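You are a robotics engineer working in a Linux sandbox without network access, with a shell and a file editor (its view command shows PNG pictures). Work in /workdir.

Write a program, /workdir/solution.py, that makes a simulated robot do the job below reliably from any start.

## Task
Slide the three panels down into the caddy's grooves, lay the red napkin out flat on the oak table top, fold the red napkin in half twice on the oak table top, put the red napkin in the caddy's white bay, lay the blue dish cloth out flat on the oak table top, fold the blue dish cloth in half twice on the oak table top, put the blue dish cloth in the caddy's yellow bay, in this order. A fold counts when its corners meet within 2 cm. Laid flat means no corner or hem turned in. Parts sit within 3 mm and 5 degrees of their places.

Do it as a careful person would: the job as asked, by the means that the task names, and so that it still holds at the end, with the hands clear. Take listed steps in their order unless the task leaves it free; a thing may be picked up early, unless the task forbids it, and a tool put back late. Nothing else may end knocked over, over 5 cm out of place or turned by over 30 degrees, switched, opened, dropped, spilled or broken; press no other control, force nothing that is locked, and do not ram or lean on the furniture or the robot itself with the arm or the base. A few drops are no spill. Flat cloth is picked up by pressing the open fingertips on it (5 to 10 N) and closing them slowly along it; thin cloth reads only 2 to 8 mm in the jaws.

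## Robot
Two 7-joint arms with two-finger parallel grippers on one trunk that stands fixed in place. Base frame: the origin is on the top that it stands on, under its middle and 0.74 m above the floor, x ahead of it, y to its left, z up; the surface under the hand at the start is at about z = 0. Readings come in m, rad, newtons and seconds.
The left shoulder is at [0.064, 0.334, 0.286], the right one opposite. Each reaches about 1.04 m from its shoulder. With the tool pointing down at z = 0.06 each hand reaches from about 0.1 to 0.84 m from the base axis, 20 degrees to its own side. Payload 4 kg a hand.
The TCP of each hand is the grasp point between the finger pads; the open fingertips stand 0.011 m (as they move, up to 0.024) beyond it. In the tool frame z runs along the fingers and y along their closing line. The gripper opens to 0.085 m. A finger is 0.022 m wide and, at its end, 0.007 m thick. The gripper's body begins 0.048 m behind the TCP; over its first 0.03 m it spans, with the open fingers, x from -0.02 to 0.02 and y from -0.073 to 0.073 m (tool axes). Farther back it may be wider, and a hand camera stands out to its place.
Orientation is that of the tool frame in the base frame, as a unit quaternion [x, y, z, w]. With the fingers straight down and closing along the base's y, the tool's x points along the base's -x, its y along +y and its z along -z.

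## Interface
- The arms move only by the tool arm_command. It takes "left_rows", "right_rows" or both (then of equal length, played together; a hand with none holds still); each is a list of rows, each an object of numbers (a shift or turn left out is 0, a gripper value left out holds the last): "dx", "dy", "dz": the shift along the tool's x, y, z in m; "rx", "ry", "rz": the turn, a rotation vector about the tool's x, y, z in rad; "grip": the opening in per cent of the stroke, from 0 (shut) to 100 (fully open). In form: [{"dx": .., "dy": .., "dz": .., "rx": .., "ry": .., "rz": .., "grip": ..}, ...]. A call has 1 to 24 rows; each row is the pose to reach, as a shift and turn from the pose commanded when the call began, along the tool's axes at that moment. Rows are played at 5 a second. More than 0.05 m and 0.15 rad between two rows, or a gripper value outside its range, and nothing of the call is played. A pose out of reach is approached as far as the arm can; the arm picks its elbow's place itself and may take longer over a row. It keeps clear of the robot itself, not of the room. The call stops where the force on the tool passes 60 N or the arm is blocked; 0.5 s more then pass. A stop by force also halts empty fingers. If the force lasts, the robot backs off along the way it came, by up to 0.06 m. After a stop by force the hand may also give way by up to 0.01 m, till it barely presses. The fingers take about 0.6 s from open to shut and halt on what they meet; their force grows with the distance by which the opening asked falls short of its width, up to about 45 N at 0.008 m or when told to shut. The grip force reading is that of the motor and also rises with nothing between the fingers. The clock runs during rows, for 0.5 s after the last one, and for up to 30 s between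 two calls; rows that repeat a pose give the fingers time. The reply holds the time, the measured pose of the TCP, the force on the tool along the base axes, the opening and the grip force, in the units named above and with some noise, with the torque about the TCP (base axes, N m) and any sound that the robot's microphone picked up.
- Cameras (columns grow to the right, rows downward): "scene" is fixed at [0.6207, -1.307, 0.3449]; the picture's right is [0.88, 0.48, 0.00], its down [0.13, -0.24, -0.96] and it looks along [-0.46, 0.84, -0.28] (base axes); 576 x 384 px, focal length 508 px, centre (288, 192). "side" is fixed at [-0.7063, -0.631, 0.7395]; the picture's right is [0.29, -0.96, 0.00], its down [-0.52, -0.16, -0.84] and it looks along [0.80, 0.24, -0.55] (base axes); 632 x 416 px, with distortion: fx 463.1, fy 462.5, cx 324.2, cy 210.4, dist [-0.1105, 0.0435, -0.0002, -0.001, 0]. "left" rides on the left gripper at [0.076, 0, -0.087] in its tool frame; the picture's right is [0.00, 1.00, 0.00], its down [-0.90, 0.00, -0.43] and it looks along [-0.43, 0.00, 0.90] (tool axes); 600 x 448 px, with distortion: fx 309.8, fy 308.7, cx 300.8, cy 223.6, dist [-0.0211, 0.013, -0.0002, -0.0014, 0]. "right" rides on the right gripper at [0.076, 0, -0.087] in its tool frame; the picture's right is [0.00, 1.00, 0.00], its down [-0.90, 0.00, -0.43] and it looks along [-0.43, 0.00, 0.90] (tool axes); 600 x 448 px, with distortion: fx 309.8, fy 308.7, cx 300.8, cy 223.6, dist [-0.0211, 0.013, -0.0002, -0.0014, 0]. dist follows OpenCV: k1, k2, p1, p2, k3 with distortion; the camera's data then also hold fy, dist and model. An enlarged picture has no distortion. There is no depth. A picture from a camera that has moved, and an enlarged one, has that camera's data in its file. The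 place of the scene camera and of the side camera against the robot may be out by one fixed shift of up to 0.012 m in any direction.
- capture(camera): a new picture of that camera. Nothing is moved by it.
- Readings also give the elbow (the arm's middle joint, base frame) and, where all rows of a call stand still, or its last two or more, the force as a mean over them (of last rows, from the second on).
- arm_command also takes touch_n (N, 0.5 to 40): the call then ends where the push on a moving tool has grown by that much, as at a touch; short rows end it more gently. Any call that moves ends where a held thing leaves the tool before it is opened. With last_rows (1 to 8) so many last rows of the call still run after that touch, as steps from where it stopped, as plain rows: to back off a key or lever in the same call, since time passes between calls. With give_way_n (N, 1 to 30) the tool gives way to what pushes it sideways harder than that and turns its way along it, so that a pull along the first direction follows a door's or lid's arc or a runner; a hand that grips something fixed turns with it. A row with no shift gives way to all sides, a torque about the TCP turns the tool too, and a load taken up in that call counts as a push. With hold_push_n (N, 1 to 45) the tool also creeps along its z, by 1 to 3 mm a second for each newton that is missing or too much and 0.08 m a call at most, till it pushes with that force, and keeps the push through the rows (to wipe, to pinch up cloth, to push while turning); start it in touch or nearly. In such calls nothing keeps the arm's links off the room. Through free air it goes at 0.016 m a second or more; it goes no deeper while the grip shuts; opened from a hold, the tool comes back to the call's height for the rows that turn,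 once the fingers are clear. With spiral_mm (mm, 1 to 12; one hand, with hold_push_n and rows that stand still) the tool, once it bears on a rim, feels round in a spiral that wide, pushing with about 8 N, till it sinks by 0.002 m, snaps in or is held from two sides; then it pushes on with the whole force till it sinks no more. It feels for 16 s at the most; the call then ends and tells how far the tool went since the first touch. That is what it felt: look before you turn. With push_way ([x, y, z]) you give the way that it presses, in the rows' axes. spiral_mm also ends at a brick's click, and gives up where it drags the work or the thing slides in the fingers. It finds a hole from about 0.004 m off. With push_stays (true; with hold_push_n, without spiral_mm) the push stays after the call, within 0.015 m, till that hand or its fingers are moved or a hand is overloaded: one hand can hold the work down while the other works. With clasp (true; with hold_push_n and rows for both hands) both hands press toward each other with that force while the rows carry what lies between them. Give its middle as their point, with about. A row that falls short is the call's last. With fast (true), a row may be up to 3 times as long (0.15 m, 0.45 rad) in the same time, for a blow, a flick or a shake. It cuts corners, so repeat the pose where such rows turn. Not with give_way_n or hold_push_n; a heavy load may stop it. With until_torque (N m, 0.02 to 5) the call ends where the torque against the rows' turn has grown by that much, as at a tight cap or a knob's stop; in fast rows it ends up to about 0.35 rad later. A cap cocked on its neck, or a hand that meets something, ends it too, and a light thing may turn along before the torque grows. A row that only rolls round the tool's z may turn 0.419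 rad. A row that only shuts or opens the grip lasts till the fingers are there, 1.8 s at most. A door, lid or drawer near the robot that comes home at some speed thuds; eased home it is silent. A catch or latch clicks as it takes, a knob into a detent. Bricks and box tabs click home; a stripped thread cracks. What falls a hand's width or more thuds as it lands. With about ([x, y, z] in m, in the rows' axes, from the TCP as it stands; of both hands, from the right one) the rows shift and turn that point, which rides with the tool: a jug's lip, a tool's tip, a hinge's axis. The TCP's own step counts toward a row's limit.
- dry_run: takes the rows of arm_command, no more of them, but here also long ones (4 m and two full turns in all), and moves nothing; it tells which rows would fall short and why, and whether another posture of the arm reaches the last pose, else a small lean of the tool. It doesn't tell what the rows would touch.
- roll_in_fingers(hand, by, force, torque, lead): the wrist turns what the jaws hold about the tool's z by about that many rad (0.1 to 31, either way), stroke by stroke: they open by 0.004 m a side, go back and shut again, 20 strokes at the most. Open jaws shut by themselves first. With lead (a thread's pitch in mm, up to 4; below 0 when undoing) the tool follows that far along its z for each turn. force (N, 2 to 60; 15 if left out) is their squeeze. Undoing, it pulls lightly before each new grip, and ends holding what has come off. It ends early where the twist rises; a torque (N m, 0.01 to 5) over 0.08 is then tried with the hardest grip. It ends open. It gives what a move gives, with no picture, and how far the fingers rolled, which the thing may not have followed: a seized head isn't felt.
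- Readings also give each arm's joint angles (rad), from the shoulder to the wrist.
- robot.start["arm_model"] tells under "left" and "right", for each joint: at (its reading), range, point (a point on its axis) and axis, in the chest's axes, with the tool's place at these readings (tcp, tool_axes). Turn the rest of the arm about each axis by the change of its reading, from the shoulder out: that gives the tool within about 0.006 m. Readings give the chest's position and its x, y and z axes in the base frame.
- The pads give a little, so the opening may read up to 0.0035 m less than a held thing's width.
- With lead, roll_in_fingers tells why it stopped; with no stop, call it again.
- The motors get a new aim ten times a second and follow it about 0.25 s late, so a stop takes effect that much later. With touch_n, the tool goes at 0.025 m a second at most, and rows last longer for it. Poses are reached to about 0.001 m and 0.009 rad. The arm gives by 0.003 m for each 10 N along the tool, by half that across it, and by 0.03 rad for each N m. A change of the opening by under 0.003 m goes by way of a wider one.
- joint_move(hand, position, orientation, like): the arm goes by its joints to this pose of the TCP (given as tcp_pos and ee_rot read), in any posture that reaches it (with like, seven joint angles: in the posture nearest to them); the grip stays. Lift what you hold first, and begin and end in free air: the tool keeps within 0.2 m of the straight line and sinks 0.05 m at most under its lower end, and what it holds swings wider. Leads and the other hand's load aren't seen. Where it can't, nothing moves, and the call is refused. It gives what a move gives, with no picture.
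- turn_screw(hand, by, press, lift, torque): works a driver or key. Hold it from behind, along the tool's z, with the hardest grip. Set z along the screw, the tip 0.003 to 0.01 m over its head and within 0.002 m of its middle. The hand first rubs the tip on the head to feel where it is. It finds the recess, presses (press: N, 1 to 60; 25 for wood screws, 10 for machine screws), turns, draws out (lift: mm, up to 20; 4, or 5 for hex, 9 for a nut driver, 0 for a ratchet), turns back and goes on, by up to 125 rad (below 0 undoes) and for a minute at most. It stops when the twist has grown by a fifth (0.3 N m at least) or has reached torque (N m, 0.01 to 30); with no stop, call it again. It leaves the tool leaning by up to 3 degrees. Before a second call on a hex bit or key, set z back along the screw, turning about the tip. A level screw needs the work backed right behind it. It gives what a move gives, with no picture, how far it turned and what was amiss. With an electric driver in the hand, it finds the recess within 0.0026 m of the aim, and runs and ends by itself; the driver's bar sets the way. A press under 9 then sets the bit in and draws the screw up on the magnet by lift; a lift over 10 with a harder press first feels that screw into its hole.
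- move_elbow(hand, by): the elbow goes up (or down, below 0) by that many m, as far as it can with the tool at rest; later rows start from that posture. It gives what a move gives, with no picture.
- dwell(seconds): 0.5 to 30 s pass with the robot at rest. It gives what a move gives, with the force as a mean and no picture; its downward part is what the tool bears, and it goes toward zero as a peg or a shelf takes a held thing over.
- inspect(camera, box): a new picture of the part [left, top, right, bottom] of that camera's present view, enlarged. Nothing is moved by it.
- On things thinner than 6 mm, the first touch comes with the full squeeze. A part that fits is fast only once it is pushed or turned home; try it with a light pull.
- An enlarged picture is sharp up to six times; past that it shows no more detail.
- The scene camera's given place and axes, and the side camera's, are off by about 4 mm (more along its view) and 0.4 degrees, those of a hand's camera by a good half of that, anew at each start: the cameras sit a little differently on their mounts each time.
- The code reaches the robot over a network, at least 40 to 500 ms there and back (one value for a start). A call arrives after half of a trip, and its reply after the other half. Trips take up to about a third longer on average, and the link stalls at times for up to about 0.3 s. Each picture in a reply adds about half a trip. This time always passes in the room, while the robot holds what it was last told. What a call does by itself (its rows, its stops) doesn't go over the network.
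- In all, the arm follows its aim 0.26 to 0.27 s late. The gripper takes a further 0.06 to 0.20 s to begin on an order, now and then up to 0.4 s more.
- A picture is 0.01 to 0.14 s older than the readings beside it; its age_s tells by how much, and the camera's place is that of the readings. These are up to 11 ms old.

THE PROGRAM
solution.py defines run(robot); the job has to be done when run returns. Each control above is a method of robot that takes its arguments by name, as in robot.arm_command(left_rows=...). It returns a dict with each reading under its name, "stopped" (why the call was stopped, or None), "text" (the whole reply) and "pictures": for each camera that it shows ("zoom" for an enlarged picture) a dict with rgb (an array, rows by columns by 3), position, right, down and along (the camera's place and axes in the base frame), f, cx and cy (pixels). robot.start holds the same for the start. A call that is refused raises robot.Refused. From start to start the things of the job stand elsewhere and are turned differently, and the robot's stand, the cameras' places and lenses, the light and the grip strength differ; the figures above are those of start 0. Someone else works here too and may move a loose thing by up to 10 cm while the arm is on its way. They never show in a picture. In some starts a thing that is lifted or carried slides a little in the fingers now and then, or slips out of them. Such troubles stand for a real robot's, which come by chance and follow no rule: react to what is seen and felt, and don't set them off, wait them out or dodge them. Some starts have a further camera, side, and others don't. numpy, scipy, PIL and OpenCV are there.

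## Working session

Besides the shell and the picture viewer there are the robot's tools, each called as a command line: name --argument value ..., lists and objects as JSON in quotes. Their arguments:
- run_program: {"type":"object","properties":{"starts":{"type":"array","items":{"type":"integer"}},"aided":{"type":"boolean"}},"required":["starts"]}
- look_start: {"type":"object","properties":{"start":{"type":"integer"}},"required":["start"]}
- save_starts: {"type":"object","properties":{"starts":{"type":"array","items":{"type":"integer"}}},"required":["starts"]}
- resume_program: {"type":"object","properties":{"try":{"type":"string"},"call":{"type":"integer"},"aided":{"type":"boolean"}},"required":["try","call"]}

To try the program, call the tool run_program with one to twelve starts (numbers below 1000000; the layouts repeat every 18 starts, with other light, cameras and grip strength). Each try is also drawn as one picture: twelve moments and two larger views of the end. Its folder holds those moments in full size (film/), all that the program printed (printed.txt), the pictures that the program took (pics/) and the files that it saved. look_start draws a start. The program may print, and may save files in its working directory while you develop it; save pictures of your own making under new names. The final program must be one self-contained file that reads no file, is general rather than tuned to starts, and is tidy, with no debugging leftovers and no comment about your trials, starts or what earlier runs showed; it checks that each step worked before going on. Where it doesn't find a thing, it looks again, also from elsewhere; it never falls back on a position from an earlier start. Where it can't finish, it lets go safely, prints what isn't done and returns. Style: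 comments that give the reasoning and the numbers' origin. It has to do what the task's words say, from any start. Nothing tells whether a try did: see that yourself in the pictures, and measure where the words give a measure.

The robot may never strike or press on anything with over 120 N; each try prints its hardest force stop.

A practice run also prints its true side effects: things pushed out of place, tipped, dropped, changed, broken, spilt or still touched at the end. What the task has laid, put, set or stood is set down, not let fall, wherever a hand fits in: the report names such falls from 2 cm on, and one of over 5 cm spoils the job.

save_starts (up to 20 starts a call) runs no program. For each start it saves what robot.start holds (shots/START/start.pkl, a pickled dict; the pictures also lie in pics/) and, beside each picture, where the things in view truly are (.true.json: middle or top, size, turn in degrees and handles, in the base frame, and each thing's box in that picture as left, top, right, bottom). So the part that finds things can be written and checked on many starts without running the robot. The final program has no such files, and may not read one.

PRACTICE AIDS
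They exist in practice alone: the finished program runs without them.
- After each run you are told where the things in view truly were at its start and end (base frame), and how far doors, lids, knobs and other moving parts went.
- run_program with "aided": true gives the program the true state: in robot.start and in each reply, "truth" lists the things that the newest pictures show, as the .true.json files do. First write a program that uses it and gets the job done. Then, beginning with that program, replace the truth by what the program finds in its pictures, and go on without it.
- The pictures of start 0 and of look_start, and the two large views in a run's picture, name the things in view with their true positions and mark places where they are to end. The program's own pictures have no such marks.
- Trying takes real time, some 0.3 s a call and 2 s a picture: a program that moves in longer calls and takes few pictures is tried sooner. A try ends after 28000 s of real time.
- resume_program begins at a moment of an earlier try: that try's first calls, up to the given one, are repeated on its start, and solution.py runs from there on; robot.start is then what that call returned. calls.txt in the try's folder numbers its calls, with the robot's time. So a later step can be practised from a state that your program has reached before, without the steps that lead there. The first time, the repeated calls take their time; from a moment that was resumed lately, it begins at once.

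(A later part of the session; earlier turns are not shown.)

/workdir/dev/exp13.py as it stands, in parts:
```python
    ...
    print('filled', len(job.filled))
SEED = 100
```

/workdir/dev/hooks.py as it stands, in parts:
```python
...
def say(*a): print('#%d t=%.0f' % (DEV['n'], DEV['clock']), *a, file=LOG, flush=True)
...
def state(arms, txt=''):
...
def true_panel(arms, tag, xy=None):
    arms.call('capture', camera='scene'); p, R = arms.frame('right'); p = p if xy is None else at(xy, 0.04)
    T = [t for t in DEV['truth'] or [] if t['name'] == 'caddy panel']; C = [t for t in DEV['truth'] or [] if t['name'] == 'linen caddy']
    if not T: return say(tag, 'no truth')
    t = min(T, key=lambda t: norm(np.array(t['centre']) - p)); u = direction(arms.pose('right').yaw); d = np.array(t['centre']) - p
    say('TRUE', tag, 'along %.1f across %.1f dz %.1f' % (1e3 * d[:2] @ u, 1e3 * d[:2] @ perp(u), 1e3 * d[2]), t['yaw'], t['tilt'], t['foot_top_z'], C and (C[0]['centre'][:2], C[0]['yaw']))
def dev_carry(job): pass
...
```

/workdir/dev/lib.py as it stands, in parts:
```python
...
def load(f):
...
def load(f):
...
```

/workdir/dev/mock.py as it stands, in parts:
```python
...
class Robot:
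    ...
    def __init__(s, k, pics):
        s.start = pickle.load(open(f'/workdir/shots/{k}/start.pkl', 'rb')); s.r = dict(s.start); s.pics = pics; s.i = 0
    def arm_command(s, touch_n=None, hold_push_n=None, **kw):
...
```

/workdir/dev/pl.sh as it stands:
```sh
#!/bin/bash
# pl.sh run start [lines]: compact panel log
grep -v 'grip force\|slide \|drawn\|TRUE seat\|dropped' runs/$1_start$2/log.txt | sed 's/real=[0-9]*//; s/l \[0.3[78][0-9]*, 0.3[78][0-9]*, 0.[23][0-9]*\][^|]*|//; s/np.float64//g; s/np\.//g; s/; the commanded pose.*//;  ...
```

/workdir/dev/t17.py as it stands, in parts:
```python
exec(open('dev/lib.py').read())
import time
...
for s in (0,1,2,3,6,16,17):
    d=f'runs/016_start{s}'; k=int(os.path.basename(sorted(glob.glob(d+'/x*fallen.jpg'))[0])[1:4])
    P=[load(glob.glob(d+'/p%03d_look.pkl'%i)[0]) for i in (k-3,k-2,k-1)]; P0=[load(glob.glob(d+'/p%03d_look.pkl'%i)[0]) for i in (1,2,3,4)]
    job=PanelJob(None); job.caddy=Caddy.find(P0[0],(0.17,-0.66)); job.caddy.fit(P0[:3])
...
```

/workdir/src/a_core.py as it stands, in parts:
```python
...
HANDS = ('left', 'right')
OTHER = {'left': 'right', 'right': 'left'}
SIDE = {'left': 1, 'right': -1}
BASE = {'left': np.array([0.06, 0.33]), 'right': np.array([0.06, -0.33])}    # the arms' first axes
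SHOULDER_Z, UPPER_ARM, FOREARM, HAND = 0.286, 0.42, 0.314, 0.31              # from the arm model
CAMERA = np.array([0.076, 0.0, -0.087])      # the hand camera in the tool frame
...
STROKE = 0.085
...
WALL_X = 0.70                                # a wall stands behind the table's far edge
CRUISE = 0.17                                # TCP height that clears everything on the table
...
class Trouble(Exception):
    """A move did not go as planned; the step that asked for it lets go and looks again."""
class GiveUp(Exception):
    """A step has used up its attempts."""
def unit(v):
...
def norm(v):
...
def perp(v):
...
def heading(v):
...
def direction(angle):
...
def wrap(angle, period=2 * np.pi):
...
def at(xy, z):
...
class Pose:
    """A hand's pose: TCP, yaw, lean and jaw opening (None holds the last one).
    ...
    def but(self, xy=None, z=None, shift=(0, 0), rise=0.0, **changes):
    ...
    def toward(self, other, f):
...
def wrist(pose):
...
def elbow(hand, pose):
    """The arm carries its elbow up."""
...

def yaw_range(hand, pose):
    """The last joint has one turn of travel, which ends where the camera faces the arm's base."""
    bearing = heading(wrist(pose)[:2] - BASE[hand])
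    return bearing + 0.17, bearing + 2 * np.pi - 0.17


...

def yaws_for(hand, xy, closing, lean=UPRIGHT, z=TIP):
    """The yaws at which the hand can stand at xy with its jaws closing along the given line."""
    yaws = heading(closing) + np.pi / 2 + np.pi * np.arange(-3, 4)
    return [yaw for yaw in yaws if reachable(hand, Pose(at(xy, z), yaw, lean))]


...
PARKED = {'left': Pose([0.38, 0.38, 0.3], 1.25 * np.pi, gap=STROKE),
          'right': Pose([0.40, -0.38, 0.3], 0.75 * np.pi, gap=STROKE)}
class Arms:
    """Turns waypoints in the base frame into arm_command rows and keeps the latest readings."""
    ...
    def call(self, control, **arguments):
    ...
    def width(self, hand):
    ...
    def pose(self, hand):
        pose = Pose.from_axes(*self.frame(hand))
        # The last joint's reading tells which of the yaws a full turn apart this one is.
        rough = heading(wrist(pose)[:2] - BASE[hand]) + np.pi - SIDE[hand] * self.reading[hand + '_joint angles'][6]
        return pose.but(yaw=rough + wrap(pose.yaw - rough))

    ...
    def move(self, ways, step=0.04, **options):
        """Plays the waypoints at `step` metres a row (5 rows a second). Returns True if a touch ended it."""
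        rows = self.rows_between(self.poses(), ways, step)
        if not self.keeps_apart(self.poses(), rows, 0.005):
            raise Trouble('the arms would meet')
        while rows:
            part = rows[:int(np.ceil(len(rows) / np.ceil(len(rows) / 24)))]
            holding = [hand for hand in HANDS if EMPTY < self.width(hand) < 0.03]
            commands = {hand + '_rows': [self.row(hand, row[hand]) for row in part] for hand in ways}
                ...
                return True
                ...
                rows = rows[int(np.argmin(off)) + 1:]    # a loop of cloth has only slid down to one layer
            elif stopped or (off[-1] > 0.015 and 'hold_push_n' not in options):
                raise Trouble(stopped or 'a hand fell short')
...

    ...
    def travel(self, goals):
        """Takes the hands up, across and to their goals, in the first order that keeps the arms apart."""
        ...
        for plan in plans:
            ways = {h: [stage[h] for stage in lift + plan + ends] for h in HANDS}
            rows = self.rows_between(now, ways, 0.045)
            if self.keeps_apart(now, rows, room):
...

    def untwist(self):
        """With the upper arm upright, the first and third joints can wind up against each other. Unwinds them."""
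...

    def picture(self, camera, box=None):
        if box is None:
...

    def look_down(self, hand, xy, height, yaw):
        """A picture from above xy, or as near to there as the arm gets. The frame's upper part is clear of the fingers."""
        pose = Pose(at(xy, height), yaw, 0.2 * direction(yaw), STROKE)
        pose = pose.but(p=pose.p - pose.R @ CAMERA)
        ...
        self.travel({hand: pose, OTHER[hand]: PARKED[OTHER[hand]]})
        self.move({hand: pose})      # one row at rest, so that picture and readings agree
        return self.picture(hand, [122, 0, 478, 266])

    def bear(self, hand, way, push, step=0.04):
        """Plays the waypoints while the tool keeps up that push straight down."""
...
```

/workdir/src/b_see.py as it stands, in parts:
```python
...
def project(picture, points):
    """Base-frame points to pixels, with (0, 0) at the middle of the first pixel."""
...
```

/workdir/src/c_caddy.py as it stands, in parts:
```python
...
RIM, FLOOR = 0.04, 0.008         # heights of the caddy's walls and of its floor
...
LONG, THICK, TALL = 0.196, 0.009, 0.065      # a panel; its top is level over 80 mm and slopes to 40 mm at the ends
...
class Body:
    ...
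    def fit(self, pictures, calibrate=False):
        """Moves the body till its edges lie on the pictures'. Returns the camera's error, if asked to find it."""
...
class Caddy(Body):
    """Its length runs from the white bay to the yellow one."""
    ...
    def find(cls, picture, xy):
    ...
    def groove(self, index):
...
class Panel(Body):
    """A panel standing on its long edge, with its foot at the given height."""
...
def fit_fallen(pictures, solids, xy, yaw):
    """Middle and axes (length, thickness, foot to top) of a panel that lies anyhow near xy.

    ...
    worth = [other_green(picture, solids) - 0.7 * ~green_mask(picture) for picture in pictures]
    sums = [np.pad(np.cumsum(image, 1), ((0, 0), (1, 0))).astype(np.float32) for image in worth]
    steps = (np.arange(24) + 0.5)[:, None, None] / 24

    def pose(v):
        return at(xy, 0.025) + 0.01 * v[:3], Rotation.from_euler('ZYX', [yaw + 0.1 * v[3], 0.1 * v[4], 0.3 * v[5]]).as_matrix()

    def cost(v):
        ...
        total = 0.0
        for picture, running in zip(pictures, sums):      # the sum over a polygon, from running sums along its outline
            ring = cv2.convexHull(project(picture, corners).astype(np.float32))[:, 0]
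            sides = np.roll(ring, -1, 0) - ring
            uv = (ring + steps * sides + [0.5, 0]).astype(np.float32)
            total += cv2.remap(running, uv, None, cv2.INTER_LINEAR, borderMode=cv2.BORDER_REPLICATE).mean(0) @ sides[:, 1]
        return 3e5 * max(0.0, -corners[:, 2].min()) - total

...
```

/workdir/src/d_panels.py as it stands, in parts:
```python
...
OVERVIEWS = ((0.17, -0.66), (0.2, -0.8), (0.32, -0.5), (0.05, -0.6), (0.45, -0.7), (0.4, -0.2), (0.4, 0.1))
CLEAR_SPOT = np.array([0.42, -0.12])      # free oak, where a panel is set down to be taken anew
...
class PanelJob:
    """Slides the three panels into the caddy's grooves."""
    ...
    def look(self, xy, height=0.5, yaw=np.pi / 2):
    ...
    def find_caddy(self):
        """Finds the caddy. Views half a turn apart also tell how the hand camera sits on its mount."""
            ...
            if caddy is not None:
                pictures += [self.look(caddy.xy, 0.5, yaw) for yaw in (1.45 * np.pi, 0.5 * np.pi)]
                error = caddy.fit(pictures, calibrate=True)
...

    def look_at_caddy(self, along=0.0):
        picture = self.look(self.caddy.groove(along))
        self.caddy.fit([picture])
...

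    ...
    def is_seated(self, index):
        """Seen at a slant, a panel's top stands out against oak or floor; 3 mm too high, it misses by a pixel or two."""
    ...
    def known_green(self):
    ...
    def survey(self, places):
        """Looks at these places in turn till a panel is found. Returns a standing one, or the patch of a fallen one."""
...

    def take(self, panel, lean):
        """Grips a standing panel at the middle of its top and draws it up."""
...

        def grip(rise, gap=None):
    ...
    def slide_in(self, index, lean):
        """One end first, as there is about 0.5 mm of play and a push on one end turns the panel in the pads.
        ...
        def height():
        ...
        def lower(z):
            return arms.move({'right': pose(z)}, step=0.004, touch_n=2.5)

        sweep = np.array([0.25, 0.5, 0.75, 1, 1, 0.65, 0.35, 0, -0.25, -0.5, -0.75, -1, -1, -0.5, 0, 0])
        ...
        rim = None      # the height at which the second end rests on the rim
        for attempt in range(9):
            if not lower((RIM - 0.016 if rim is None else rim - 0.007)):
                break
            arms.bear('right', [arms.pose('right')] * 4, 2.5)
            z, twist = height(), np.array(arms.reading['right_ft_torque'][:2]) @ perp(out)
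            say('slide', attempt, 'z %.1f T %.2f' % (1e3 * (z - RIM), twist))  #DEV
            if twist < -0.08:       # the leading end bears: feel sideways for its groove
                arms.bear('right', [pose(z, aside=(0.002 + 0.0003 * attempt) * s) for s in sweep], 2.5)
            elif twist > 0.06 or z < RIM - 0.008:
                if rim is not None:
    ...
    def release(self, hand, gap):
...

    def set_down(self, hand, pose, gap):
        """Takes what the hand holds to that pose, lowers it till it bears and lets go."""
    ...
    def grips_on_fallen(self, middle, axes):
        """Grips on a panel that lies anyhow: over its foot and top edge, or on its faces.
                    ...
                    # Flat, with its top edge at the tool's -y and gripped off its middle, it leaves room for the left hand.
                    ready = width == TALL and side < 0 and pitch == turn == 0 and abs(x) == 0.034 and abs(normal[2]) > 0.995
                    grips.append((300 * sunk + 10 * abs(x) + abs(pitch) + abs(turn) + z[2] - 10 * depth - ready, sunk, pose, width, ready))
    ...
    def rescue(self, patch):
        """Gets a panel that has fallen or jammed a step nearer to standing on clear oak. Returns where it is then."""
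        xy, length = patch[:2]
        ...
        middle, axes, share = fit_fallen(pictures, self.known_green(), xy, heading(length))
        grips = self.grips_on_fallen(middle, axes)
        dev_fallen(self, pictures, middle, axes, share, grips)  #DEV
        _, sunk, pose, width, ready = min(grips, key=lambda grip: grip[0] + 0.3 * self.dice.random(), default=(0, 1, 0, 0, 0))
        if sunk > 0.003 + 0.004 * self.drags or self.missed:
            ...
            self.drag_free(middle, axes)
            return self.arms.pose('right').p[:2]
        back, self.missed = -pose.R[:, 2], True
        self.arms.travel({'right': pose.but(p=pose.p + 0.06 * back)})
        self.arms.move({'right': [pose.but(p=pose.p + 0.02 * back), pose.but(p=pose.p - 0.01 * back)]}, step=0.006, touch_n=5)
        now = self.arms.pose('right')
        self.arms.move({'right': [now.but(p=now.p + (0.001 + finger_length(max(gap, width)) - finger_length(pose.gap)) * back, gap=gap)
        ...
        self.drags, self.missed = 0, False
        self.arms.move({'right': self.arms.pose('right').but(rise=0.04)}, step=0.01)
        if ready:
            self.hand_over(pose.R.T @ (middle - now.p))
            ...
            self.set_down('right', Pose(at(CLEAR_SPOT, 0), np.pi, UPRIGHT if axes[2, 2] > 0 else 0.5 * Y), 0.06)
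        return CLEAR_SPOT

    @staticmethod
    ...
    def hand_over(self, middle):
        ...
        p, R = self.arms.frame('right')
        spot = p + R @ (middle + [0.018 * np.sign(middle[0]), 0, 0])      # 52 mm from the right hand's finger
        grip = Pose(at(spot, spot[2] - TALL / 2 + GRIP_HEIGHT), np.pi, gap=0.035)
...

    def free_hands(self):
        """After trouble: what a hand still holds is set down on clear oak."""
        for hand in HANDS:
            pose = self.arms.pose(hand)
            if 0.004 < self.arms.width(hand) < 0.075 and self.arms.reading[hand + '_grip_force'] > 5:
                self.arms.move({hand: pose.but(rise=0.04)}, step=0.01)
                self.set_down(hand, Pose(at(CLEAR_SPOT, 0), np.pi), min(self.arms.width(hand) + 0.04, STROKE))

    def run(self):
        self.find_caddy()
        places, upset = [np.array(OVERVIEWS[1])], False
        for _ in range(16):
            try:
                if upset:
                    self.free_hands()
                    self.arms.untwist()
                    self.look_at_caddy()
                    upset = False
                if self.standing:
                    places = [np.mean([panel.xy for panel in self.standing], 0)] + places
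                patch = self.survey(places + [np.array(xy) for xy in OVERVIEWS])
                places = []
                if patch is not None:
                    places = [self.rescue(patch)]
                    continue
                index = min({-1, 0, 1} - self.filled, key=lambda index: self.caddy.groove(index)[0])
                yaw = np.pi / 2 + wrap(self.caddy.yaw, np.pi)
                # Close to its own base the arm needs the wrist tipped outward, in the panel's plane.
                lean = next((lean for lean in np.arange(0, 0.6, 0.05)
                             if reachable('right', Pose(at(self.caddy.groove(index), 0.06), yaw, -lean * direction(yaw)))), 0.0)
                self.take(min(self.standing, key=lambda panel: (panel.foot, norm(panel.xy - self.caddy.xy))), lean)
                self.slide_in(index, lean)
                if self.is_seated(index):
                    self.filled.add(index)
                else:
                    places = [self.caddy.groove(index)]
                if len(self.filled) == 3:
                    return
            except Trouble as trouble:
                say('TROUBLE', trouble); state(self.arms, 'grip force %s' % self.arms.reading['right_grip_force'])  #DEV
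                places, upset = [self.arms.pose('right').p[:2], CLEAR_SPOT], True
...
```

```bash
cd /workdir && python3 - <<'EOF'
f='src/a_core.py'; s=open(f).read()
a=s.index("def yaw_range"); b=s.index("def yaws_for")
s=s[:a]+'''def bearing(hand, pose):
    return heading(wrist(pose)[:2] - BASE[hand])


def yaw_range(hand, pose):
    """The last joint has one turn of travel, which ends where the camera faces the arm's base."""
    return bearing(hand, pose) + 0.17, bearing(hand, pose) + 2 * np.pi - 0.17


def joint_angles(hand, pose):
    """The posture with the elbow up, exact for a hand that leans in the arm's plane."""
    upper, fore = elbow(hand, pose) - at(BASE[hand], SHOULDER_Z), wrist(pose) - elbow(hand, pose)
    turn = bearing(hand, pose)
    bends = [np.arccos(np.clip(unit(a) @ unit(b), -1, 1)) for a, b in ((upper, fore), (fore, pose.R[:, 2]))]
    return [-SIDE[hand] * turn, np.arctan2(upper[:2] @ direction(turn), upper[2]), 0.0, bends[0], 0.0, bends[1],
            SIDE[hand] * (turn + np.pi - pose.yaw)]


def reachable(hand, pose, slack=0.0):
    """The elbow's range keeps the wrist 0.25 to 0.72 m from the shoulder, and the wrist bends by 2.04 rad at most."""
    low, high = yaw_range(hand, pose)
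    far = max(wrist(pose)[0] + 0.06, (pose.p + pose.R @ CAMERA)[0] + 0.04)
    near = min(norm(p[:2] - BASE[hand]) for p in (pose.p, wrist(pose)))
    span = norm(wrist(pose) - at(BASE[hand], SHOULDER_Z))
    return (0.26 < span < 0.71 and near > 0.15 and far < WALL_X and low - slack <= pose.yaw <= high + slack
            and joint_angles(hand, pose)[5] < 2.02)


def round_base(hand, a, b):
    """Waypoints from a to b. A wide swing keeps 0.4 m from the arm's base: nearer in, the arm twists its elbow aside."""
    turn = bearing(hand, b) - bearing(hand, a)
    way = []
    for f in (0.1, 0.3, 0.5, 0.7, 0.9):
        pose = a.toward(b, f)
        offset, least = wrist(pose)[:2] - BASE[hand], min(0.4, 0.45 * abs(turn)) * (1.0 if 0.2 < f < 0.8 else 0.85)
        way.append(pose if norm(offset) > least else pose.but(shift=least * direction(bearing(hand, a) + f * turn) - offset))
    return way + [b]


'''+s[b:]
s=s.replace("rough = heading(wrist(pose)[:2] - BASE[hand]) + np.pi","rough = bearing(hand, pose) + np.pi")
s=s.replace("elif stopped or (off[-1] > 0.015 and 'hold_push_n' not in options):","elif stopped or (off[-1] > (0.015 if len(part) == len(rows) else 0.05) and 'hold_push_n' not in options):")
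s=s.replace('''            ways = {h: [stage[h] for stage in lift + plan + ends] for h in HANDS}
''','''            ways = {h: [stage[h] for stage in lift] for h in HANDS}
            for a, b in zip([up] + plan, plan):
                swings = any(abs(bearing(h, b[h]) - bearing(h, a[h])) > 0.5 for h in HANDS)
                ways = {h: ways[h] + (round_base(h, a[h], b[h]) if swings else [b[h]]) for h in HANDS}
            ways = {h: ways[h] + [stage[h] for stage in ends] for h in HANDS}
''')
a=s.index("    def untwist"); b=s.index("    def picture(self")
s=s[:a]+'''    def untwist(self, hand, pose):
        """The arm picks its elbow's place itself. If that has wandered aside, goes to the pose with the elbow up."""
        angles = self.reading[hand + '_joint angles']
        if abs(angles[2]) > 1.0 or abs(angles[0] - joint_angles(hand, self.pose(hand))[0]) > 1.0:
            say('UNTWIST', hand, angles)  #DEV
            self.call('joint_move', hand=hand, position=pose.p.tolist(), orientation=Rotation.from_matrix(pose.R).as_quat().tolist(),
                      like=[float(angle) for angle in joint_angles(hand, pose)])
            say('UNTWISTED', self.reading[hand + '_joint angles'])  #DEV

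    def park(self):
        """Takes the empty hands up and aside, also from a posture in which plain rows fall short."""
        try:
            self.travel({hand: PARKED[hand].but(gap=None) for hand in HANDS})
        except Trouble as trouble:
            say('PARK', trouble)  #DEV
        for hand in HANDS:
            self.untwist(hand, PARKED[hand])

'''+s[b:]
a=s.index("        pose = Pose(at(xy, height), yaw, 0.2 * direction(yaw), STROKE)"); b=s.index("        self.move({hand: pose})      # one row at rest")
s=s[:a]+'''        views = (Pose(at(xy + pull * unit(PARKED[hand].p[:2] - xy), height), yaw + turn, 0.2 * direction(yaw + turn), STROKE)
                 for pull in np.arange(0, 0.6, 0.02) for turn in np.pi * np.array([0, 1, -1, 0.5, -0.5]))
        pose = next(pose for pose in (view.but(p=view.p - view.R @ CAMERA) for view in views) if reachable(hand, pose))
        self.travel({hand: pose, OTHER[hand]: PARKED[OTHER[hand]]})
        self.untwist(hand, pose)
        self.untwist(OTHER[hand], PARKED[OTHER[hand]])
'''+s[b:]
open(f,'w').write(s)

f='src/c_caddy.py'; s=open(f).read()
s=s.replace("np.pad(np.cumsum(image, 1), ((0, 0), (1, 0)))","np.pad(np.cumsum(image, 1), ((1, 1), (1, 0)))").replace("(ring + steps * sides + [0.5, 0])","(ring + steps * sides + [0.5, 1])")
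open(f,'w').write(s)

f='src/d_panels.py'; s=open(f).read()
old=s[s.index("        for attempt in range(9):"):s.index("            say('slide', attempt")]
s=s.replace(old,'''        for attempt in range(9):
            # A weak grip lets the panel turn before a touch is felt, so the torque is heeded too.
            if not lower(RIM - 0.016 if rim is None else rim - 0.007) and abs(twist()) < 0.1:
                break
            arms.bear('right', [arms.pose('right')] * 4, 2)
            z = height()
            if z > RIM + 0.008:
                raise Trouble('the panel has slid down in the fingers')
''')
s=s.replace("'z %.1f T %.2f' % (1e3 * (z - RIM), twist))","'z %.1f T %.2f' % (1e3 * (z - RIM), twist()))").replace("if twist < -0.08:","if twist() < -0.08:").replace("elif twist > 0.06 or","elif twist() > 0.06 or")
s=s.replace('''            return arms.move({'right': pose(z)}, step=0.004, touch_n=2.5)
''','''            return arms.move({'right': pose(z)}, step=0.004, touch_n=1.8)

        def twist():
            return np.array(arms.reading['right_ft_torque'][:2]) @ perp(out)
''').replace("for s in sweep], 2.5)","for s in sweep], 2)")
s=s.replace('''        grips = self.grips_on_fallen(middle, axes)
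''','''        for index in {-1, 0, 1} - self.filled:      # it may have dropped right into a groove
            if norm(middle - at(self.caddy.groove(index), FLOOR + TALL / 2)) < 0.02 and self.is_seated(index):
                self.filled.add(index)
                return []
        if share < 0.6:
            raise Trouble('something green is there, but no panel')
        grips = self.grips_on_fallen(middle, axes)
''')
s=s.replace("return self.arms.pose('right').p[:2]\n        back","return [self.arms.pose('right').p[:2]]\n        back").replace("        return CLEAR_SPOT\n","        return [CLEAR_SPOT]\n").replace("places = [self.rescue(patch)]","places = self.rescue(patch)")
s=s.replace("Returns where it is then.","Returns where to look next.")
s=s.replace('''        self.arms.move({'right': [pose.but(p=pose.p + 0.02 * back), pose.but(p=pose.p - 0.01 * back)]}, step=0.006, touch_n=5)
''','''        beyond = np.clip((pose.p - middle) @ back + 0.001 + (TALL - width) / 2, 0.002, 0.01)      # deeper, if there is room after all
        self.arms.move({'right': [pose.but(p=pose.p + 0.02 * back), pose.but(p=pose.p - beyond * back)]}, step=0.006, touch_n=5)
''')
s=s.replace('''        self.arms.move({'right': self.arms.pose('right').but(rise=0.04)}, step=0.01)
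        if ready:''','''        self.lift('right')
        if ready:''')
s=s.replace('''    def set_down(self, hand, pose, gap):''','''    def lift(self, hand):
        """A panel weighs 1 N; one that pulls harder is fast in the caddy, and is let go of."""
        start = self.arms.pose(hand)
        if self.arms.move({hand: start.but(rise=0.05)}, step=0.005, touch_n=4):
            state(self.arms, 'lift')  #DEV
            self.arms.move({hand: start}, step=0.005)
            self.release(hand, min(self.arms.width(hand) + 0.02, STROKE))
            raise Trouble('the panel is stuck')

    def set_down(self, hand, pose, gap):''')
a=s.index("    def free_hands"); 
s=s[:a]+'''    def free_hands(self):
        """After trouble: an empty hand makes way, and what a hand still holds is set down on clear oak."""
        holding = [hand for hand in HANDS if 0.004 < self.arms.width(hand) < 0.075 and self.arms.reading[hand + '_grip_force'] > 5]
        if len(holding) == 2:
            self.release(holding.pop(), STROKE)
        for hand in holding:
            other = self.arms.pose(OTHER[hand])
            self.arms.move({OTHER[hand]: other.but(shift=0.06 * SIDE[OTHER[hand]] * Y, z=max(other.p[2], CRUISE))})
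            if self.arms.pose(hand).p[2] < 0.1:
                self.lift(hand)
            self.set_down(hand, Pose(at(CLEAR_SPOT, 0), np.pi), min(self.arms.width(hand) + 0.04, STROKE))

    def fill_next(self):
        """Takes the standing panel nearest to hand to the free groove nearest to the robot. Returns where to look next."""
        index = min({-1, 0, 1} - self.filled, key=lambda index: self.caddy.groove(index)[0])
        yaw = np.pi / 2 + wrap(self.caddy.yaw, np.pi)
        # Close to its own base the arm needs the wrist tipped outward, in the panel's plane.
        lean = next((lean for lean in np.arange(0, 0.6, 0.05)
                     if reachable('right', Pose(at(self.caddy.groove(index), 0.06), yaw, -lean * direction(yaw)))), 0.0)
        self.take(min(self.standing, key=lambda panel: (panel.foot, norm(panel.xy - self.caddy.xy))), lean)
        self.slide_in(index, lean)
        if not self.is_seated(index):
            return [self.caddy.groove(0.0 if index else 0.7)]
        self.filled.add(index)
        return []

    def run(self):
        self.find_caddy()
        places, upset = [np.array(OVERVIEWS[1])], False
        for _ in range(24):
            try:
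                if upset:
                    self.free_hands()
                    self.arms.park()
                    self.look_at_caddy()
                    upset = False
                patch = self.survey(places + [np.array(xy) for xy in OVERVIEWS]) if places or not self.standing else None
                places = self.fill_next() if patch is None else self.rescue(patch)
                if len(self.filled) == 3:
                    return
            except Trouble as trouble:
                say('TROUBLE', trouble); state(self.arms, 'grip force %s' % self.arms.reading['right_grip_force'])  #DEV
                held = 0.004 < self.arms.width('right') < 0.075 and self.arms.reading['right_grip_force'] > 5
                places, upset = [CLEAR_SPOT if held else self.arms.pose('right').p[:2], CLEAR_SPOT], True
        raise GiveUp('%d of the panels are in their grooves' % len(self.filled))
'''
s=s.replace("holding = [hand for hand in HANDS if 0.004 < self.arms.width(hand) < 0.075 and self.arms.reading[hand + '_grip_force'] > 5]","holding = [hand for hand in HANDS if self.holds_something(hand)]")
s=s.replace("""                held = 0.004 < self.arms.width('right') < 0.075 and self.arms.reading['right_grip_force'] > 5
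                places, upset = [CLEAR_SPOT if held else self.arms.pose('right').p[:2], CLEAR_SPOT], True""","""                places, upset = [self.arms.pose('right').p[:2]] * (not self.holds_something('right')) + [CLEAR_SPOT], True""")
s=s.replace("    def take(self, panel, lean):","""    def holds_something(self, hand):
        return 0.004 < self.arms.width(hand) < 0.075 and self.arms.reading[hand + '_grip_force'] > 5

    def take(self, panel, lean):""")
s=s.replace("_, sunk, pose, width, ready = min(grips, key=lambda grip: grip[0] + 0.3 * self.dice.random(), default=(0, 1, 0, 0, 0))","_, sunk, pose, width, ready = min(grips, key=lambda grip: grip[0] + 0.05 * self.dice.random(), default=(0, 1, 0, 0, 0))")
s=s.replace("abs(normal[2]) > 0.995","abs(normal[2]) > 0.99")
s=s.replace("0.018 * np.sign(middle[0]), 0, 0])      # 52 mm","0.021 * np.sign(middle[0]), 0, 0])      # 55 mm")
open(f,'w').write(s)
EOF
sed -i 's/^SEED = 100/SEED = 100/' dev/exp13.py; python3 dev/build.py dev/exp13.py
cat > dev/t18.py <<'EOF'
exec(open('dev/lib.py').read())
for k in (0,5):
    s=pickle.load(open(f'shots/{k}/start.pkl','rb'))
    class R: start=s
    a=Arms(R)
    for h in HANDS: print(np.round(joint_angles(h,a.pose(h)),2), s[h+'_joint angles'])
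def view(hand,xy,height,yaw):
    xy=np.array(xy)
    views = (Pose(at(xy + pull * unit(PARKED[hand].p[:2] - xy), height), yaw + turn, 0.2 * direction(yaw + turn), STROKE)
                 for pull in np.arange(0, 0.6, 0.02) for turn in np.pi * np.array([0, 1, -1, 0.5, -0.5]))
    return next(pose for pose in (view.but(p=view.p - view.R @ CAMERA) for view in views) if reachable(hand, pose))
for xy,h,y in [((0.19,-0.55),0.5,np.pi/2),((0.165,-0.524),0.5,np.pi/2),((0.19,-0.55),0.5,1.45*np.pi),((0.0,-0.45),0.45,np.pi/2),((-0.11,-0.58),0.45,np.pi/2),((0.42,-0.12),0.5,np.pi),((0.4,0.1),0.6,np.pi),((0.45,-0.7),0.6,np.pi/2)]:
    p=view('right',xy,h,y); print(xy,(p.p+p.R@CAMERA).round(3),round(p.yaw,2),np.round(joint_angles('right',p),2))
A,B=view('right',(0.08,-0.8),0.5,np.pi/2),view('right',CLEAR_SPOT,0.5,np.pi)
for p in round_base('right',A,B): print(p.p.round(3),np.round(joint_angles('right',p),2))
# wedge fit
d='runs/017_start10'; k=int(os.path.basename(sorted(glob.glob(d+'/x*fallen.jpg'))[0])[1:4])
P=[load(glob.glob(d+'/p%03d_look.pkl'%i)[0]) for i in (k-3,k-2,k-1)]; P0=[load(glob.glob(d+'/p%03d_look.pkl'%i)[0]) for i in (1,2,3,4)]
job=PanelJob(None); job.caddy=Caddy.find(P0[0],(0.17,-0.66)); job.caddy.fit(P0[:3]); job.caddy.fit(P[1:2])
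T=[t for t in P[0]['truth'] if t['name']=='caddy panel']; job.standing=[Panel(t['centre'][:2],np.radians(t['yaw']),t['foot_top_z'][0]) for t in T if t['tilt']<5]
t=[t for t in T if t['tilt']>5][0]
m,ax,sh=fit_fallen(P,job.known_green(),np.array(t['centre'][:2])-[0.02,0],np.radians(t['yaw'])); print(m,t['centre'],ax.round(2),sh)
EOF
python3 dev/t18.py
```

```text
1397 lines
[0.82 0.36 0.   1.27 0.   1.51 2.33] [0.798, 0.36, -0.023, 1.278, 0.007, 1.504, 2.321]
[-0.66  0.24  0.    1.43  0.    1.46 -2.48] [-0.386, 0.244, 0.37, 1.449, -0.089, 1.464, -2.386]
[0.6  0.71 0.   0.83 0.   1.6  2.54] [0.456, 0.737, -0.382, 0.827, 0.253, 1.614, 2.407]
[-0.4   0.27  0.    1.68  0.    1.18 -2.74] [0.12, 0.309, 0.696, 1.705, -0.209, 1.204, -2.513]
(0.19, -0.55) [ 0.19 -0.55  0.5 ] 1.57 [-0.66 -0.36  0.    1.85  0.    1.53 -0.91]
(0.165, -0.524) [ 0.165 -0.524  0.5  ] 4.71 [-1.25  0.04  0.    1.54  0.    1.75  2.82]
(0.19, -0.55) [ 0.19 -0.55  0.5 ] 4.56 [-1.25  0.1   0.    1.47  0.    1.75  2.67]
(0.0, -0.45) [ 0.   -0.45  0.45] -1.57 [-1.82 -0.15  0.    1.88  0.    1.61 -2.9 ]
(-0.11, -0.58) [-0.11 -0.58  0.45] 1.57 [-2.48 -0.23  0.    1.93  0.    1.32  0.91]
(0.42, -0.12) [ 0.42 -0.12  0.5 ] 3.14 [ 0.72  0.01  0.    1.56  0.    1.41 -0.72]
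(0.4, 0.1) [0.4 0.1 0.6] 3.14 [ 1.1   0.52  0.    0.54  0.    1.98 -1.1 ]
(0.45, -0.7) [ 0.45 -0.7   0.6 ] 1.57 [-0.57  0.45  0.    0.66  0.    1.92 -1.  ]
[ 0.16  -0.712  0.4  ] [-1.29  0.06  0.    1.51  0.    1.39 -0.12]
[ 0.344 -0.672  0.4  ] [-0.84  0.21  0.    1.34  0.    1.45 -0.25]
[ 0.46  -0.516  0.4  ] [-0.4   0.21  0.    1.33  0.    1.47 -0.39]
[ 0.503 -0.33   0.4  ] [ 0.05  0.21  0.    1.34  0.    1.46 -0.52]
[ 0.415 -0.175  0.4  ] [ 0.49  0.06  0.    1.51  0.    1.42 -0.65]
[ 0.363 -0.12   0.4  ] [ 0.72  0.01  0.    1.56  0.    1.41 -0.72]
[-0.01122421 -0.54159046  0.04276152] [-0.005, -0.542, 0.056] [[ 0.   -0.93 -0.37]
 [-1.   -0.03  0.06]
 [-0.07  0.37 -0.93]] 1.1679865007544747
```

```bash
cd /workdir && python3 - <<'EOF'
f='src/c_caddy.py'; s=open(f).read()
a=s.index("    sums = [np.pad"); b=s.index("    def pose(v):")
s=s[:a]+"    sums = [np.pad(np.cumsum(image, 1), ((0, 0), (1, 0))).astype(np.float32) for image in worth]\n\n"+s[b:]
a=s.index("        for picture, running in zip(pictures, sums):"); b=s.index("        return 3e5")
s=s[:a]+'''        for picture, running in zip(pictures, sums):      # the sum over a convex outline, from each row's running sum
            ring = cv2.convexHull(project(picture, corners).astype(np.float32))[:, 0]
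            sides, rows = np.roll(ring, -1, 0) - ring, np.arange(len(running))[:, None]
            columns = ring[:, 0] + 0.5 + (rows - ring[:, 1]) * sides[:, 0] / np.where(sides[:, 1] == 0, 1e-4, sides[:, 1])
            left, right = columns[:, sides[:, 1] < 0].max(1), columns[:, sides[:, 1] >= 0].min(1)
            ends = np.stack([left, np.maximum(left, right)], 1).clip(0, running.shape[1] - 1).astype(np.float32)
            total += np.diff(cv2.remap(running, ends, np.hstack([rows, rows]).astype(np.float32), cv2.INTER_LINEAR)).sum()
'''+s[b:]
open(f,'w').write(s)
f='src/d_panels.py'; s=open(f).read()
s=s.replace("pictures += [self.look(caddy.xy, 0.5, yaw) for yaw in (1.45 * np.pi, 0.5 * np.pi)]","pictures += [self.look(caddy.xy, 0.5, 1.45 * np.pi), self.look(caddy.xy - 0.04 * Y)]")
s=s.replace("self.look(self.caddy.groove(along))","self.look(self.caddy.groove(along) - 0.04 * Y)")
open(f,'w').write(s)
EOF
python3 dev/t18.py | tail -4; time python3 dev/t17.py | cut -c1-80
```

```text
[ 0.363 -0.12   0.4  ] [ 0.72  0.01  0.    1.56  0.    1.41 -0.72]
[-0.00602818 -0.54309589  0.05599071] [-0.005, -0.542, 0.056] [[ 0.01  1.   -0.  ]
 [-0.98  0.01 -0.18]
 [-0.18  0.    0.98]] 0.9840758117108367
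[ 0.002 -0.001 -1.   ]
[-0.007 -0.005  1.   ]
0 3.4s [ 0.058 -0.753  0.03 ] [0.059, -0.753, 0.029] [0.01 0.03 1.  ] 504 12.25 
1 1.6s [ 0.038 -0.583  0.032] [0.037, -0.584, 0.031] [-0.1  -0.2  -0.98] 60 -0.8
2 5.0s [ 0.081 -0.723  0.019] [0.081, -0.725, 0.018] [-0.    0.44  0.9 ] 666 -0.
3 4.0s [ 0.05  -0.68   0.029] [0.051, -0.68, 0.03] [-0.    0.48 -0.88] 528 1.74 
6 3.7s [ 0.082 -0.696  0.006] [0.081, -0.695, 0.005] [ 0.01  0.06 -1.  ] 504 5.2
16 4.6s [ 0.049 -0.719  0.022] [0.051, -0.72, 0.022] [0.03 0.28 0.96] 630 -1.07 
17 2.9s [ 0.19  -0.58   0.028] [0.19, -0.58, 0.027] [ 0.02 -0.34 -0.94] 298 -0.7
real	1m6.779s
user	1m2.548s
sys	0m0.510s
```

```bash
cd /workdir && python3 dev/build.py dev/exp13.py
```

```text
1398 lines
```

run_program --starts '[0,2,3,6,7,9,10,11]' --aided true

```text
start 0: the program ran to its end; ended at 399 s after 186 calls; force stops 0; side effects: none; picture: runs/018_start0/film.png
truly, at the start (base frame, m): linen caddy middle [0.188, -0.547, 0.02], turned -83.0 degrees; caddy panel middle [0.091, -0.759, 0.043], turned -19.0 degrees; caddy panel middle [0.076, -0.802, 0.043], turned -19.0 degrees; caddy panel middle [0.061, -0.846, 0.043], turned -19.0 degrees; red napkin middle [0.369, 0.272, 0.014]; oak table top top [0.33, -0.28, 0.0], turned 90.0 degrees; caddy's white bay top [0.091, -0.56, 0.008], turned -83.0 degrees; blue dish cloth middle [0.403, -0.829, 0.019]; caddy's yellow bay top [0.285, -0.535, 0.008], turned -83.0 degrees
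truly, at the end (base frame, m): linen caddy middle [0.186, -0.549, 0.02], turned -83.0 degrees; caddy panel middle [-0.008, -0.575, 0.041], turned -83.0 degrees; caddy panel middle [0.186, -0.55, 0.041], turned 97.0 degrees; caddy panel middle [0.379, -0.525, 0.041], turned -83.0 degrees; red napkin middle [0.369, 0.272, 0.014]; oak table top top [0.33, -0.28, 0.0], turned 90.0 degrees; caddy's white bay top [0.089, -0.562, 0.008], turned -83.0 degrees; blue dish cloth middle [0.403, -0.829, 0.019]; caddy's yellow bay top [0.283, -0.537, 0.008], turned -83.0 degrees
filled 3

start 2: the program ran to its end; ended at 339 s after 164 calls; force stops 0; side effects: none; picture: runs/018_start2/film.png
truly, at the start (base frame, m): linen caddy middle [0.203, -0.557, 0.02], turned -81.0 degrees; caddy panel middle [0.105, -0.768, 0.043], turned -2.0 degrees; caddy panel middle [0.104, -0.814, 0.043], turned -2.0 degrees; caddy panel middle [0.102, -0.86, 0.043], turned -2.0 degrees; red napkin middle [0.389, 0.311, 0.014]; oak table top top [0.33, -0.28, 0.0], turned 90.0 degrees; caddy's white bay top [0.106, -0.572, 0.008], turned -81.0 degrees; blue dish cloth middle [0.337, -0.821, 0.017]; caddy's yellow bay top [0.299, -0.543, 0.008], turned -81.0 degrees; slotted stand middle [0.104, -0.814, 0.012], turned -92.0 degrees
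truly, at the end (base frame, m): linen caddy middle [0.202, -0.558, 0.02], turned -81.0 degrees; caddy panel middle [0.009, -0.588, 0.041], turned -81.0 degrees; caddy panel middle [0.202, -0.559, 0.041], turned -81.0 degrees; caddy panel middle [0.395, -0.529, 0.041], turned 99.0 degrees; red napkin middle [0.389, 0.311, 0.014]; oak table top top [0.33, -0.28, 0.0], turned 90.0 degrees; caddy's white bay top [0.106, -0.573, 0.008], turned -81.0 degrees; blue dish cloth middle [0.337, -0.821, 0.017]; caddy's yellow bay top [0.298, -0.544, 0.008], turned -81.0 degrees
truly, parts that move: white praline box front wall turns from 90 (shut) to 0 (open) degrees: -0 at the start, -0 to -0 on the way, -0 at the end
filled 3

start 3: the program ran to its end; ended at 532 s after 245 calls; force stops 0; side effects: none; picture: runs/018_start3/film.png
truly, at the start (base frame, m): linen caddy middle [0.165, -0.546, 0.02], turned -90.0 degrees; caddy panel middle [0.071, -0.73, 0.043], turned 18.0 degrees; caddy panel middle [0.085, -0.774, 0.043], turned 18.0 degrees; caddy panel middle [0.099, -0.818, 0.043], turned 18.0 degrees; red napkin middle [0.329, 0.259, 0.014]; oak table top top [0.33, -0.23, 0.0], turned 90.0 degrees; caddy's white bay top [0.068, -0.547, 0.008], turned -90.0 degrees; blue dish cloth middle [0.364, -0.823, 0.017]; caddy's yellow bay top [0.263, -0.546, 0.008], turned -90.0 degrees
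truly, at the end (base frame, m): linen caddy middle [0.164, -0.543, 0.02], turned -88.0 degrees; caddy panel middle [0.359, -0.537, 0.041], turned 92.0 degrees; caddy panel middle [-0.031, -0.548, 0.041], turned -89.0 degrees; caddy panel middle [0.164, -0.543, 0.041], turned -88.0 degrees; red napkin middle [0.329, 0.259, 0.014]; oak table top top [0.33, -0.23, 0.0], turned 90.0 degrees; caddy's white bay top [0.066, -0.546, 0.008], turned -88.0 degrees; blue dish cloth middle [0.364, -0.823, 0.017]; caddy's yellow bay top [0.261, -0.54, 0.008], turned -88.0 degrees
filled 3

start 6: the program ran to its end; ended at 399 s after 172 calls; force stops 0; side effects: none; picture: runs/018_start6/film.png
truly, at the start (base frame, m): linen caddy middle [0.198, -0.524, 0.02], turned -83.0 degrees; caddy panel middle [0.097, -0.75, 0.043], turned -6.0 degrees; caddy panel middle [0.092, -0.795, 0.043], turned -6.0 degrees; caddy panel middle [0.087, -0.841, 0.043], turned -6.0 degrees; red napkin middle [0.336, 0.238, 0.016]; oak table top top [0.33, -0.28, 0.0], turned 90.0 degrees; caddy's white bay top [0.102, -0.536, 0.008], turned -83.0 degrees; blue dish cloth middle [0.331, -0.828, 0.02]; caddy's yellow bay top [0.295, -0.512, 0.008], turned -83.0 degrees
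truly, at the end (base frame, m): linen caddy middle [0.2, -0.526, 0.02], turned -83.0 degrees; caddy panel middle [0.006, -0.549, 0.041], turned -83.0 degrees; caddy panel middle [0.2, -0.526, 0.041], turned -83.0 degrees; caddy panel middle [0.394, -0.503, 0.041], turned -83.0 degrees; red napkin middle [0.336, 0.238, 0.016]; oak table top top [0.33, -0.28, 0.0], turned 90.0 degrees; caddy's white bay top [0.104, -0.538, 0.008], turned -83.0 degrees; blue dish cloth middle [0.329, -0.843, 0.017]; caddy's yellow bay top [0.297, -0.514, 0.008], turned -83.0 degrees
truly, parts that move: white praline box front wall turns from 90 (shut) to 0 (open) degrees: -0 at the start, -0 to -0 on the way, -0 at the end; white praline box wall top turns from 90 (shut) to 0 (open) degrees: -0 at the start, -0 to -0 on the way, -0 at the end; white praline box inner wall turns from 90 (shut) to 0 (open) degrees: 0 at the start, 0 to 0 on the way, 0 at the end; white praline box back wall turns from 90 (shut) to 0 (open) degrees: -0 at the start, -0 to -0 on the way, -0 at the end
filled 3

start 7: the program ran to its end; ended at 686 s after 307 calls; force stops 0; side effects: none; picture: runs/018_start7/film.png
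truly, at the start (base frame, m): linen caddy middle [0.2, -0.545, 0.02], turned -90.0 degrees; caddy panel middle [0.069, -0.743, 0.043], turned 7.0 degrees; caddy panel middle [0.075, -0.789, 0.043], turned 7.0 degrees; caddy panel middle [0.081, -0.834, 0.043], turned 7.0 degrees; red napkin middle [0.372, 0.271, 0.013]; oak table top top [0.33, -0.28, 0.0], turned 90.0 degrees; caddy's white bay top [0.103, -0.544, 0.008], turned -90.0 degrees; blue dish cloth middle [0.347, -0.847, 0.022]; caddy's yellow bay top [0.298, -0.545, 0.008], turned -90.0 degrees
truly, at the end (base frame, m): linen caddy middle [0.205, -0.55, 0.02], turned -91.0 degrees; caddy panel middle [0.01, -0.547, 0.041], turned -91.0 degrees; caddy panel middle [0.205, -0.55, 0.041], turned 89.0 degrees; caddy panel middle [0.4, -0.554, 0.041], turned -91.0 degrees; red napkin middle [0.372, 0.271, 0.013]; oak table top top [0.33, -0.28, 0.0], turned 90.0 degrees; caddy's white bay top [0.107, -0.549, 0.008], turned -91.0 degrees; blue dish cloth middle [0.347, -0.847, 0.022]; caddy's yellow bay top [0.302, -0.552, 0.008], turned -91.0 degrees
truly, parts that move: door lever turns from 0 (shut) to 40 (open) degrees: -0 at the start, -0 to -0 on the way, -0 at the end
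filled 3

start 9: the program ran to its end; ended at 429 s after 202 calls; force stops 0; side effects: none; picture: runs/018_start9/film.png
truly, at the start (base frame, m): linen caddy middle [0.173, -0.564, 0.02], turned -86.0 degrees; caddy panel middle [0.054, -0.779, 0.043], turned 1.0 degrees; caddy panel middle [0.055, -0.825, 0.043], turned 1.0 degrees; caddy panel middle [0.056, -0.871, 0.043], turned 1.0 degrees; red napkin middle [0.415, 0.24, 0.015]; oak table top top [0.33, -0.28, 0.0], turned 90.0 degrees; caddy's white bay top [0.076, -0.571, 0.008], turned -86.0 degrees; blue dish cloth middle [0.315, -0.845, 0.018]; caddy's yellow bay top [0.271, -0.558, 0.008], turned -86.0 degrees
truly, at the end (base frame, m): linen caddy middle [0.169, -0.566, 0.02], turned -87.0 degrees; caddy panel middle [-0.025, -0.577, 0.041], turned -86.0 degrees; caddy panel middle [0.169, -0.565, 0.041], turned -87.0 degrees; caddy panel middle [0.364, -0.554, 0.041], turned -86.0 degrees; red napkin middle [0.415, 0.24, 0.015]; oak table top top [0.33, -0.28, 0.0], turned 90.0 degrees; caddy's white bay top [0.072, -0.571, 0.008], turned -87.0 degrees; blue dish cloth middle [0.315, -0.845, 0.018]; caddy's yellow bay top [0.267, -0.56, 0.008], turned -87.0 degrees
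filled 3

start 10: the program ran to its end; ended at 763 s after 392 calls; force stops 0; side effects: none; picture: runs/018_start10/film.png
truly, at the start (base frame, m): linen caddy middle [0.192, -0.543, 0.02], turned -89.0 degrees; caddy panel middle [0.09, -0.777, 0.043], turned -13.0 degrees; caddy panel middle [0.08, -0.822, 0.043], turned -13.0 degrees; caddy panel middle [0.069, -0.867, 0.043], turned -13.0 degrees; red napkin middle [0.359, 0.245, 0.013]; oak table top top [0.33, -0.28, 0.0], turned 90.0 degrees; caddy's white bay top [0.095, -0.545, 0.008], turned -89.0 degrees; blue dish cloth middle [0.346, -0.815, 0.021]; caddy's yellow bay top [0.29, -0.542, 0.008], turned -89.0 degrees
truly, at the end (base frame, m): linen caddy middle [0.187, -0.547, 0.02], turned -90.0 degrees; caddy panel middle [-0.008, -0.548, 0.041], turned -90.0 degrees; caddy panel middle [0.187, -0.547, 0.041], turned -90.0 degrees; caddy panel middle [0.382, -0.546, 0.041], turned -89.0 degrees; red napkin middle [0.359, 0.245, 0.013]; oak table top top [0.33, -0.28, 0.0], turned 90.0 degrees; caddy's white bay top [0.09, -0.547, 0.008], turned -90.0 degrees; blue dish cloth middle [0.391, -0.852, 0.018]; caddy's yellow bay top [0.285, -0.546, 0.008], turned -90.0 degrees
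truly, parts that move: white praline box lid flap turns from 90 (shut) to 0 (open) degrees: 0 at the start, 0 to 0 on the way, 0 at the end; white praline box lid turns from 90 (shut) to 0 (open) degrees: 0 at the start, 0 to 0 on the way, 0 at the end; white praline box front wall turns from 90 (shut) to 0 (open) degrees: -0 at the start, -0 to -0 on the way, -0 at the end; white praline box wall top turns from 90 (shut) to 0 (open) degrees: -0 at the start, -0 to -0 on the way, -0 at the end; white praline box inner wall turns from 90 (shut) to 0 (open) degrees: 0 at the start, 0 to 0 on the way, 0 at the end
filled 3

start 11: the program ran to its end; ended at 472 s after 204 calls; force stops 0; side effects: none; picture: runs/018_start11/film.png
truly, at the start (base frame, m): linen caddy middle [0.185, -0.557, 0.02], turned -88.0 degrees; caddy panel middle [0.09, -0.786, 0.043], turned -17.0 degrees; caddy panel middle [0.076, -0.83, 0.043], turned -17.0 degrees; caddy panel middle [0.062, -0.874, 0.043], turned -17.0 degrees; red napkin middle [0.364, 0.289, 0.015]; oak table top top [0.33, -0.28, 0.0], turned 90.0 degrees; caddy's white bay top [0.087, -0.561, 0.008], turned -88.0 degrees; blue dish cloth middle [0.391, -0.848, 0.019]; caddy's yellow bay top [0.282, -0.554, 0.008], turned -88.0 degrees
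truly, at the end (base frame, m): linen caddy middle [0.181, -0.559, 0.02], turned -89.0 degrees; caddy panel middle [-0.015, -0.563, 0.041], turned 91.0 degrees; caddy panel middle [0.18, -0.559, 0.041], turned -89.0 degrees; caddy panel middle [0.375, -0.555, 0.041], turned -89.0 degrees; red napkin middle [0.364, 0.289, 0.015]; oak table top top [0.33, -0.28, 0.0], turned 90.0 degrees; caddy's white bay top [0.083, -0.561, 0.008], turned -89.0 degrees; blue dish cloth middle [0.391, -0.848, 0.019]; caddy's yellow bay top [0.278, -0.557, 0.008], turned -89.0 degrees
truly, parts that move: white praline box front wall turns from 90 (shut) to 0 (open) degrees: -0 at the start, -0 to -0 on the way, -0 at the end; white praline box wall top turns from 90 (shut) to 0 (open) degrees: -0 at the start, -0 to -0 on the way, -0 at the end; white praline box inner wall turns from 90 (shut) to 0 (open) degrees: 0 at the start, 0 to 0 on the way, 0 at the end
filled 3
```

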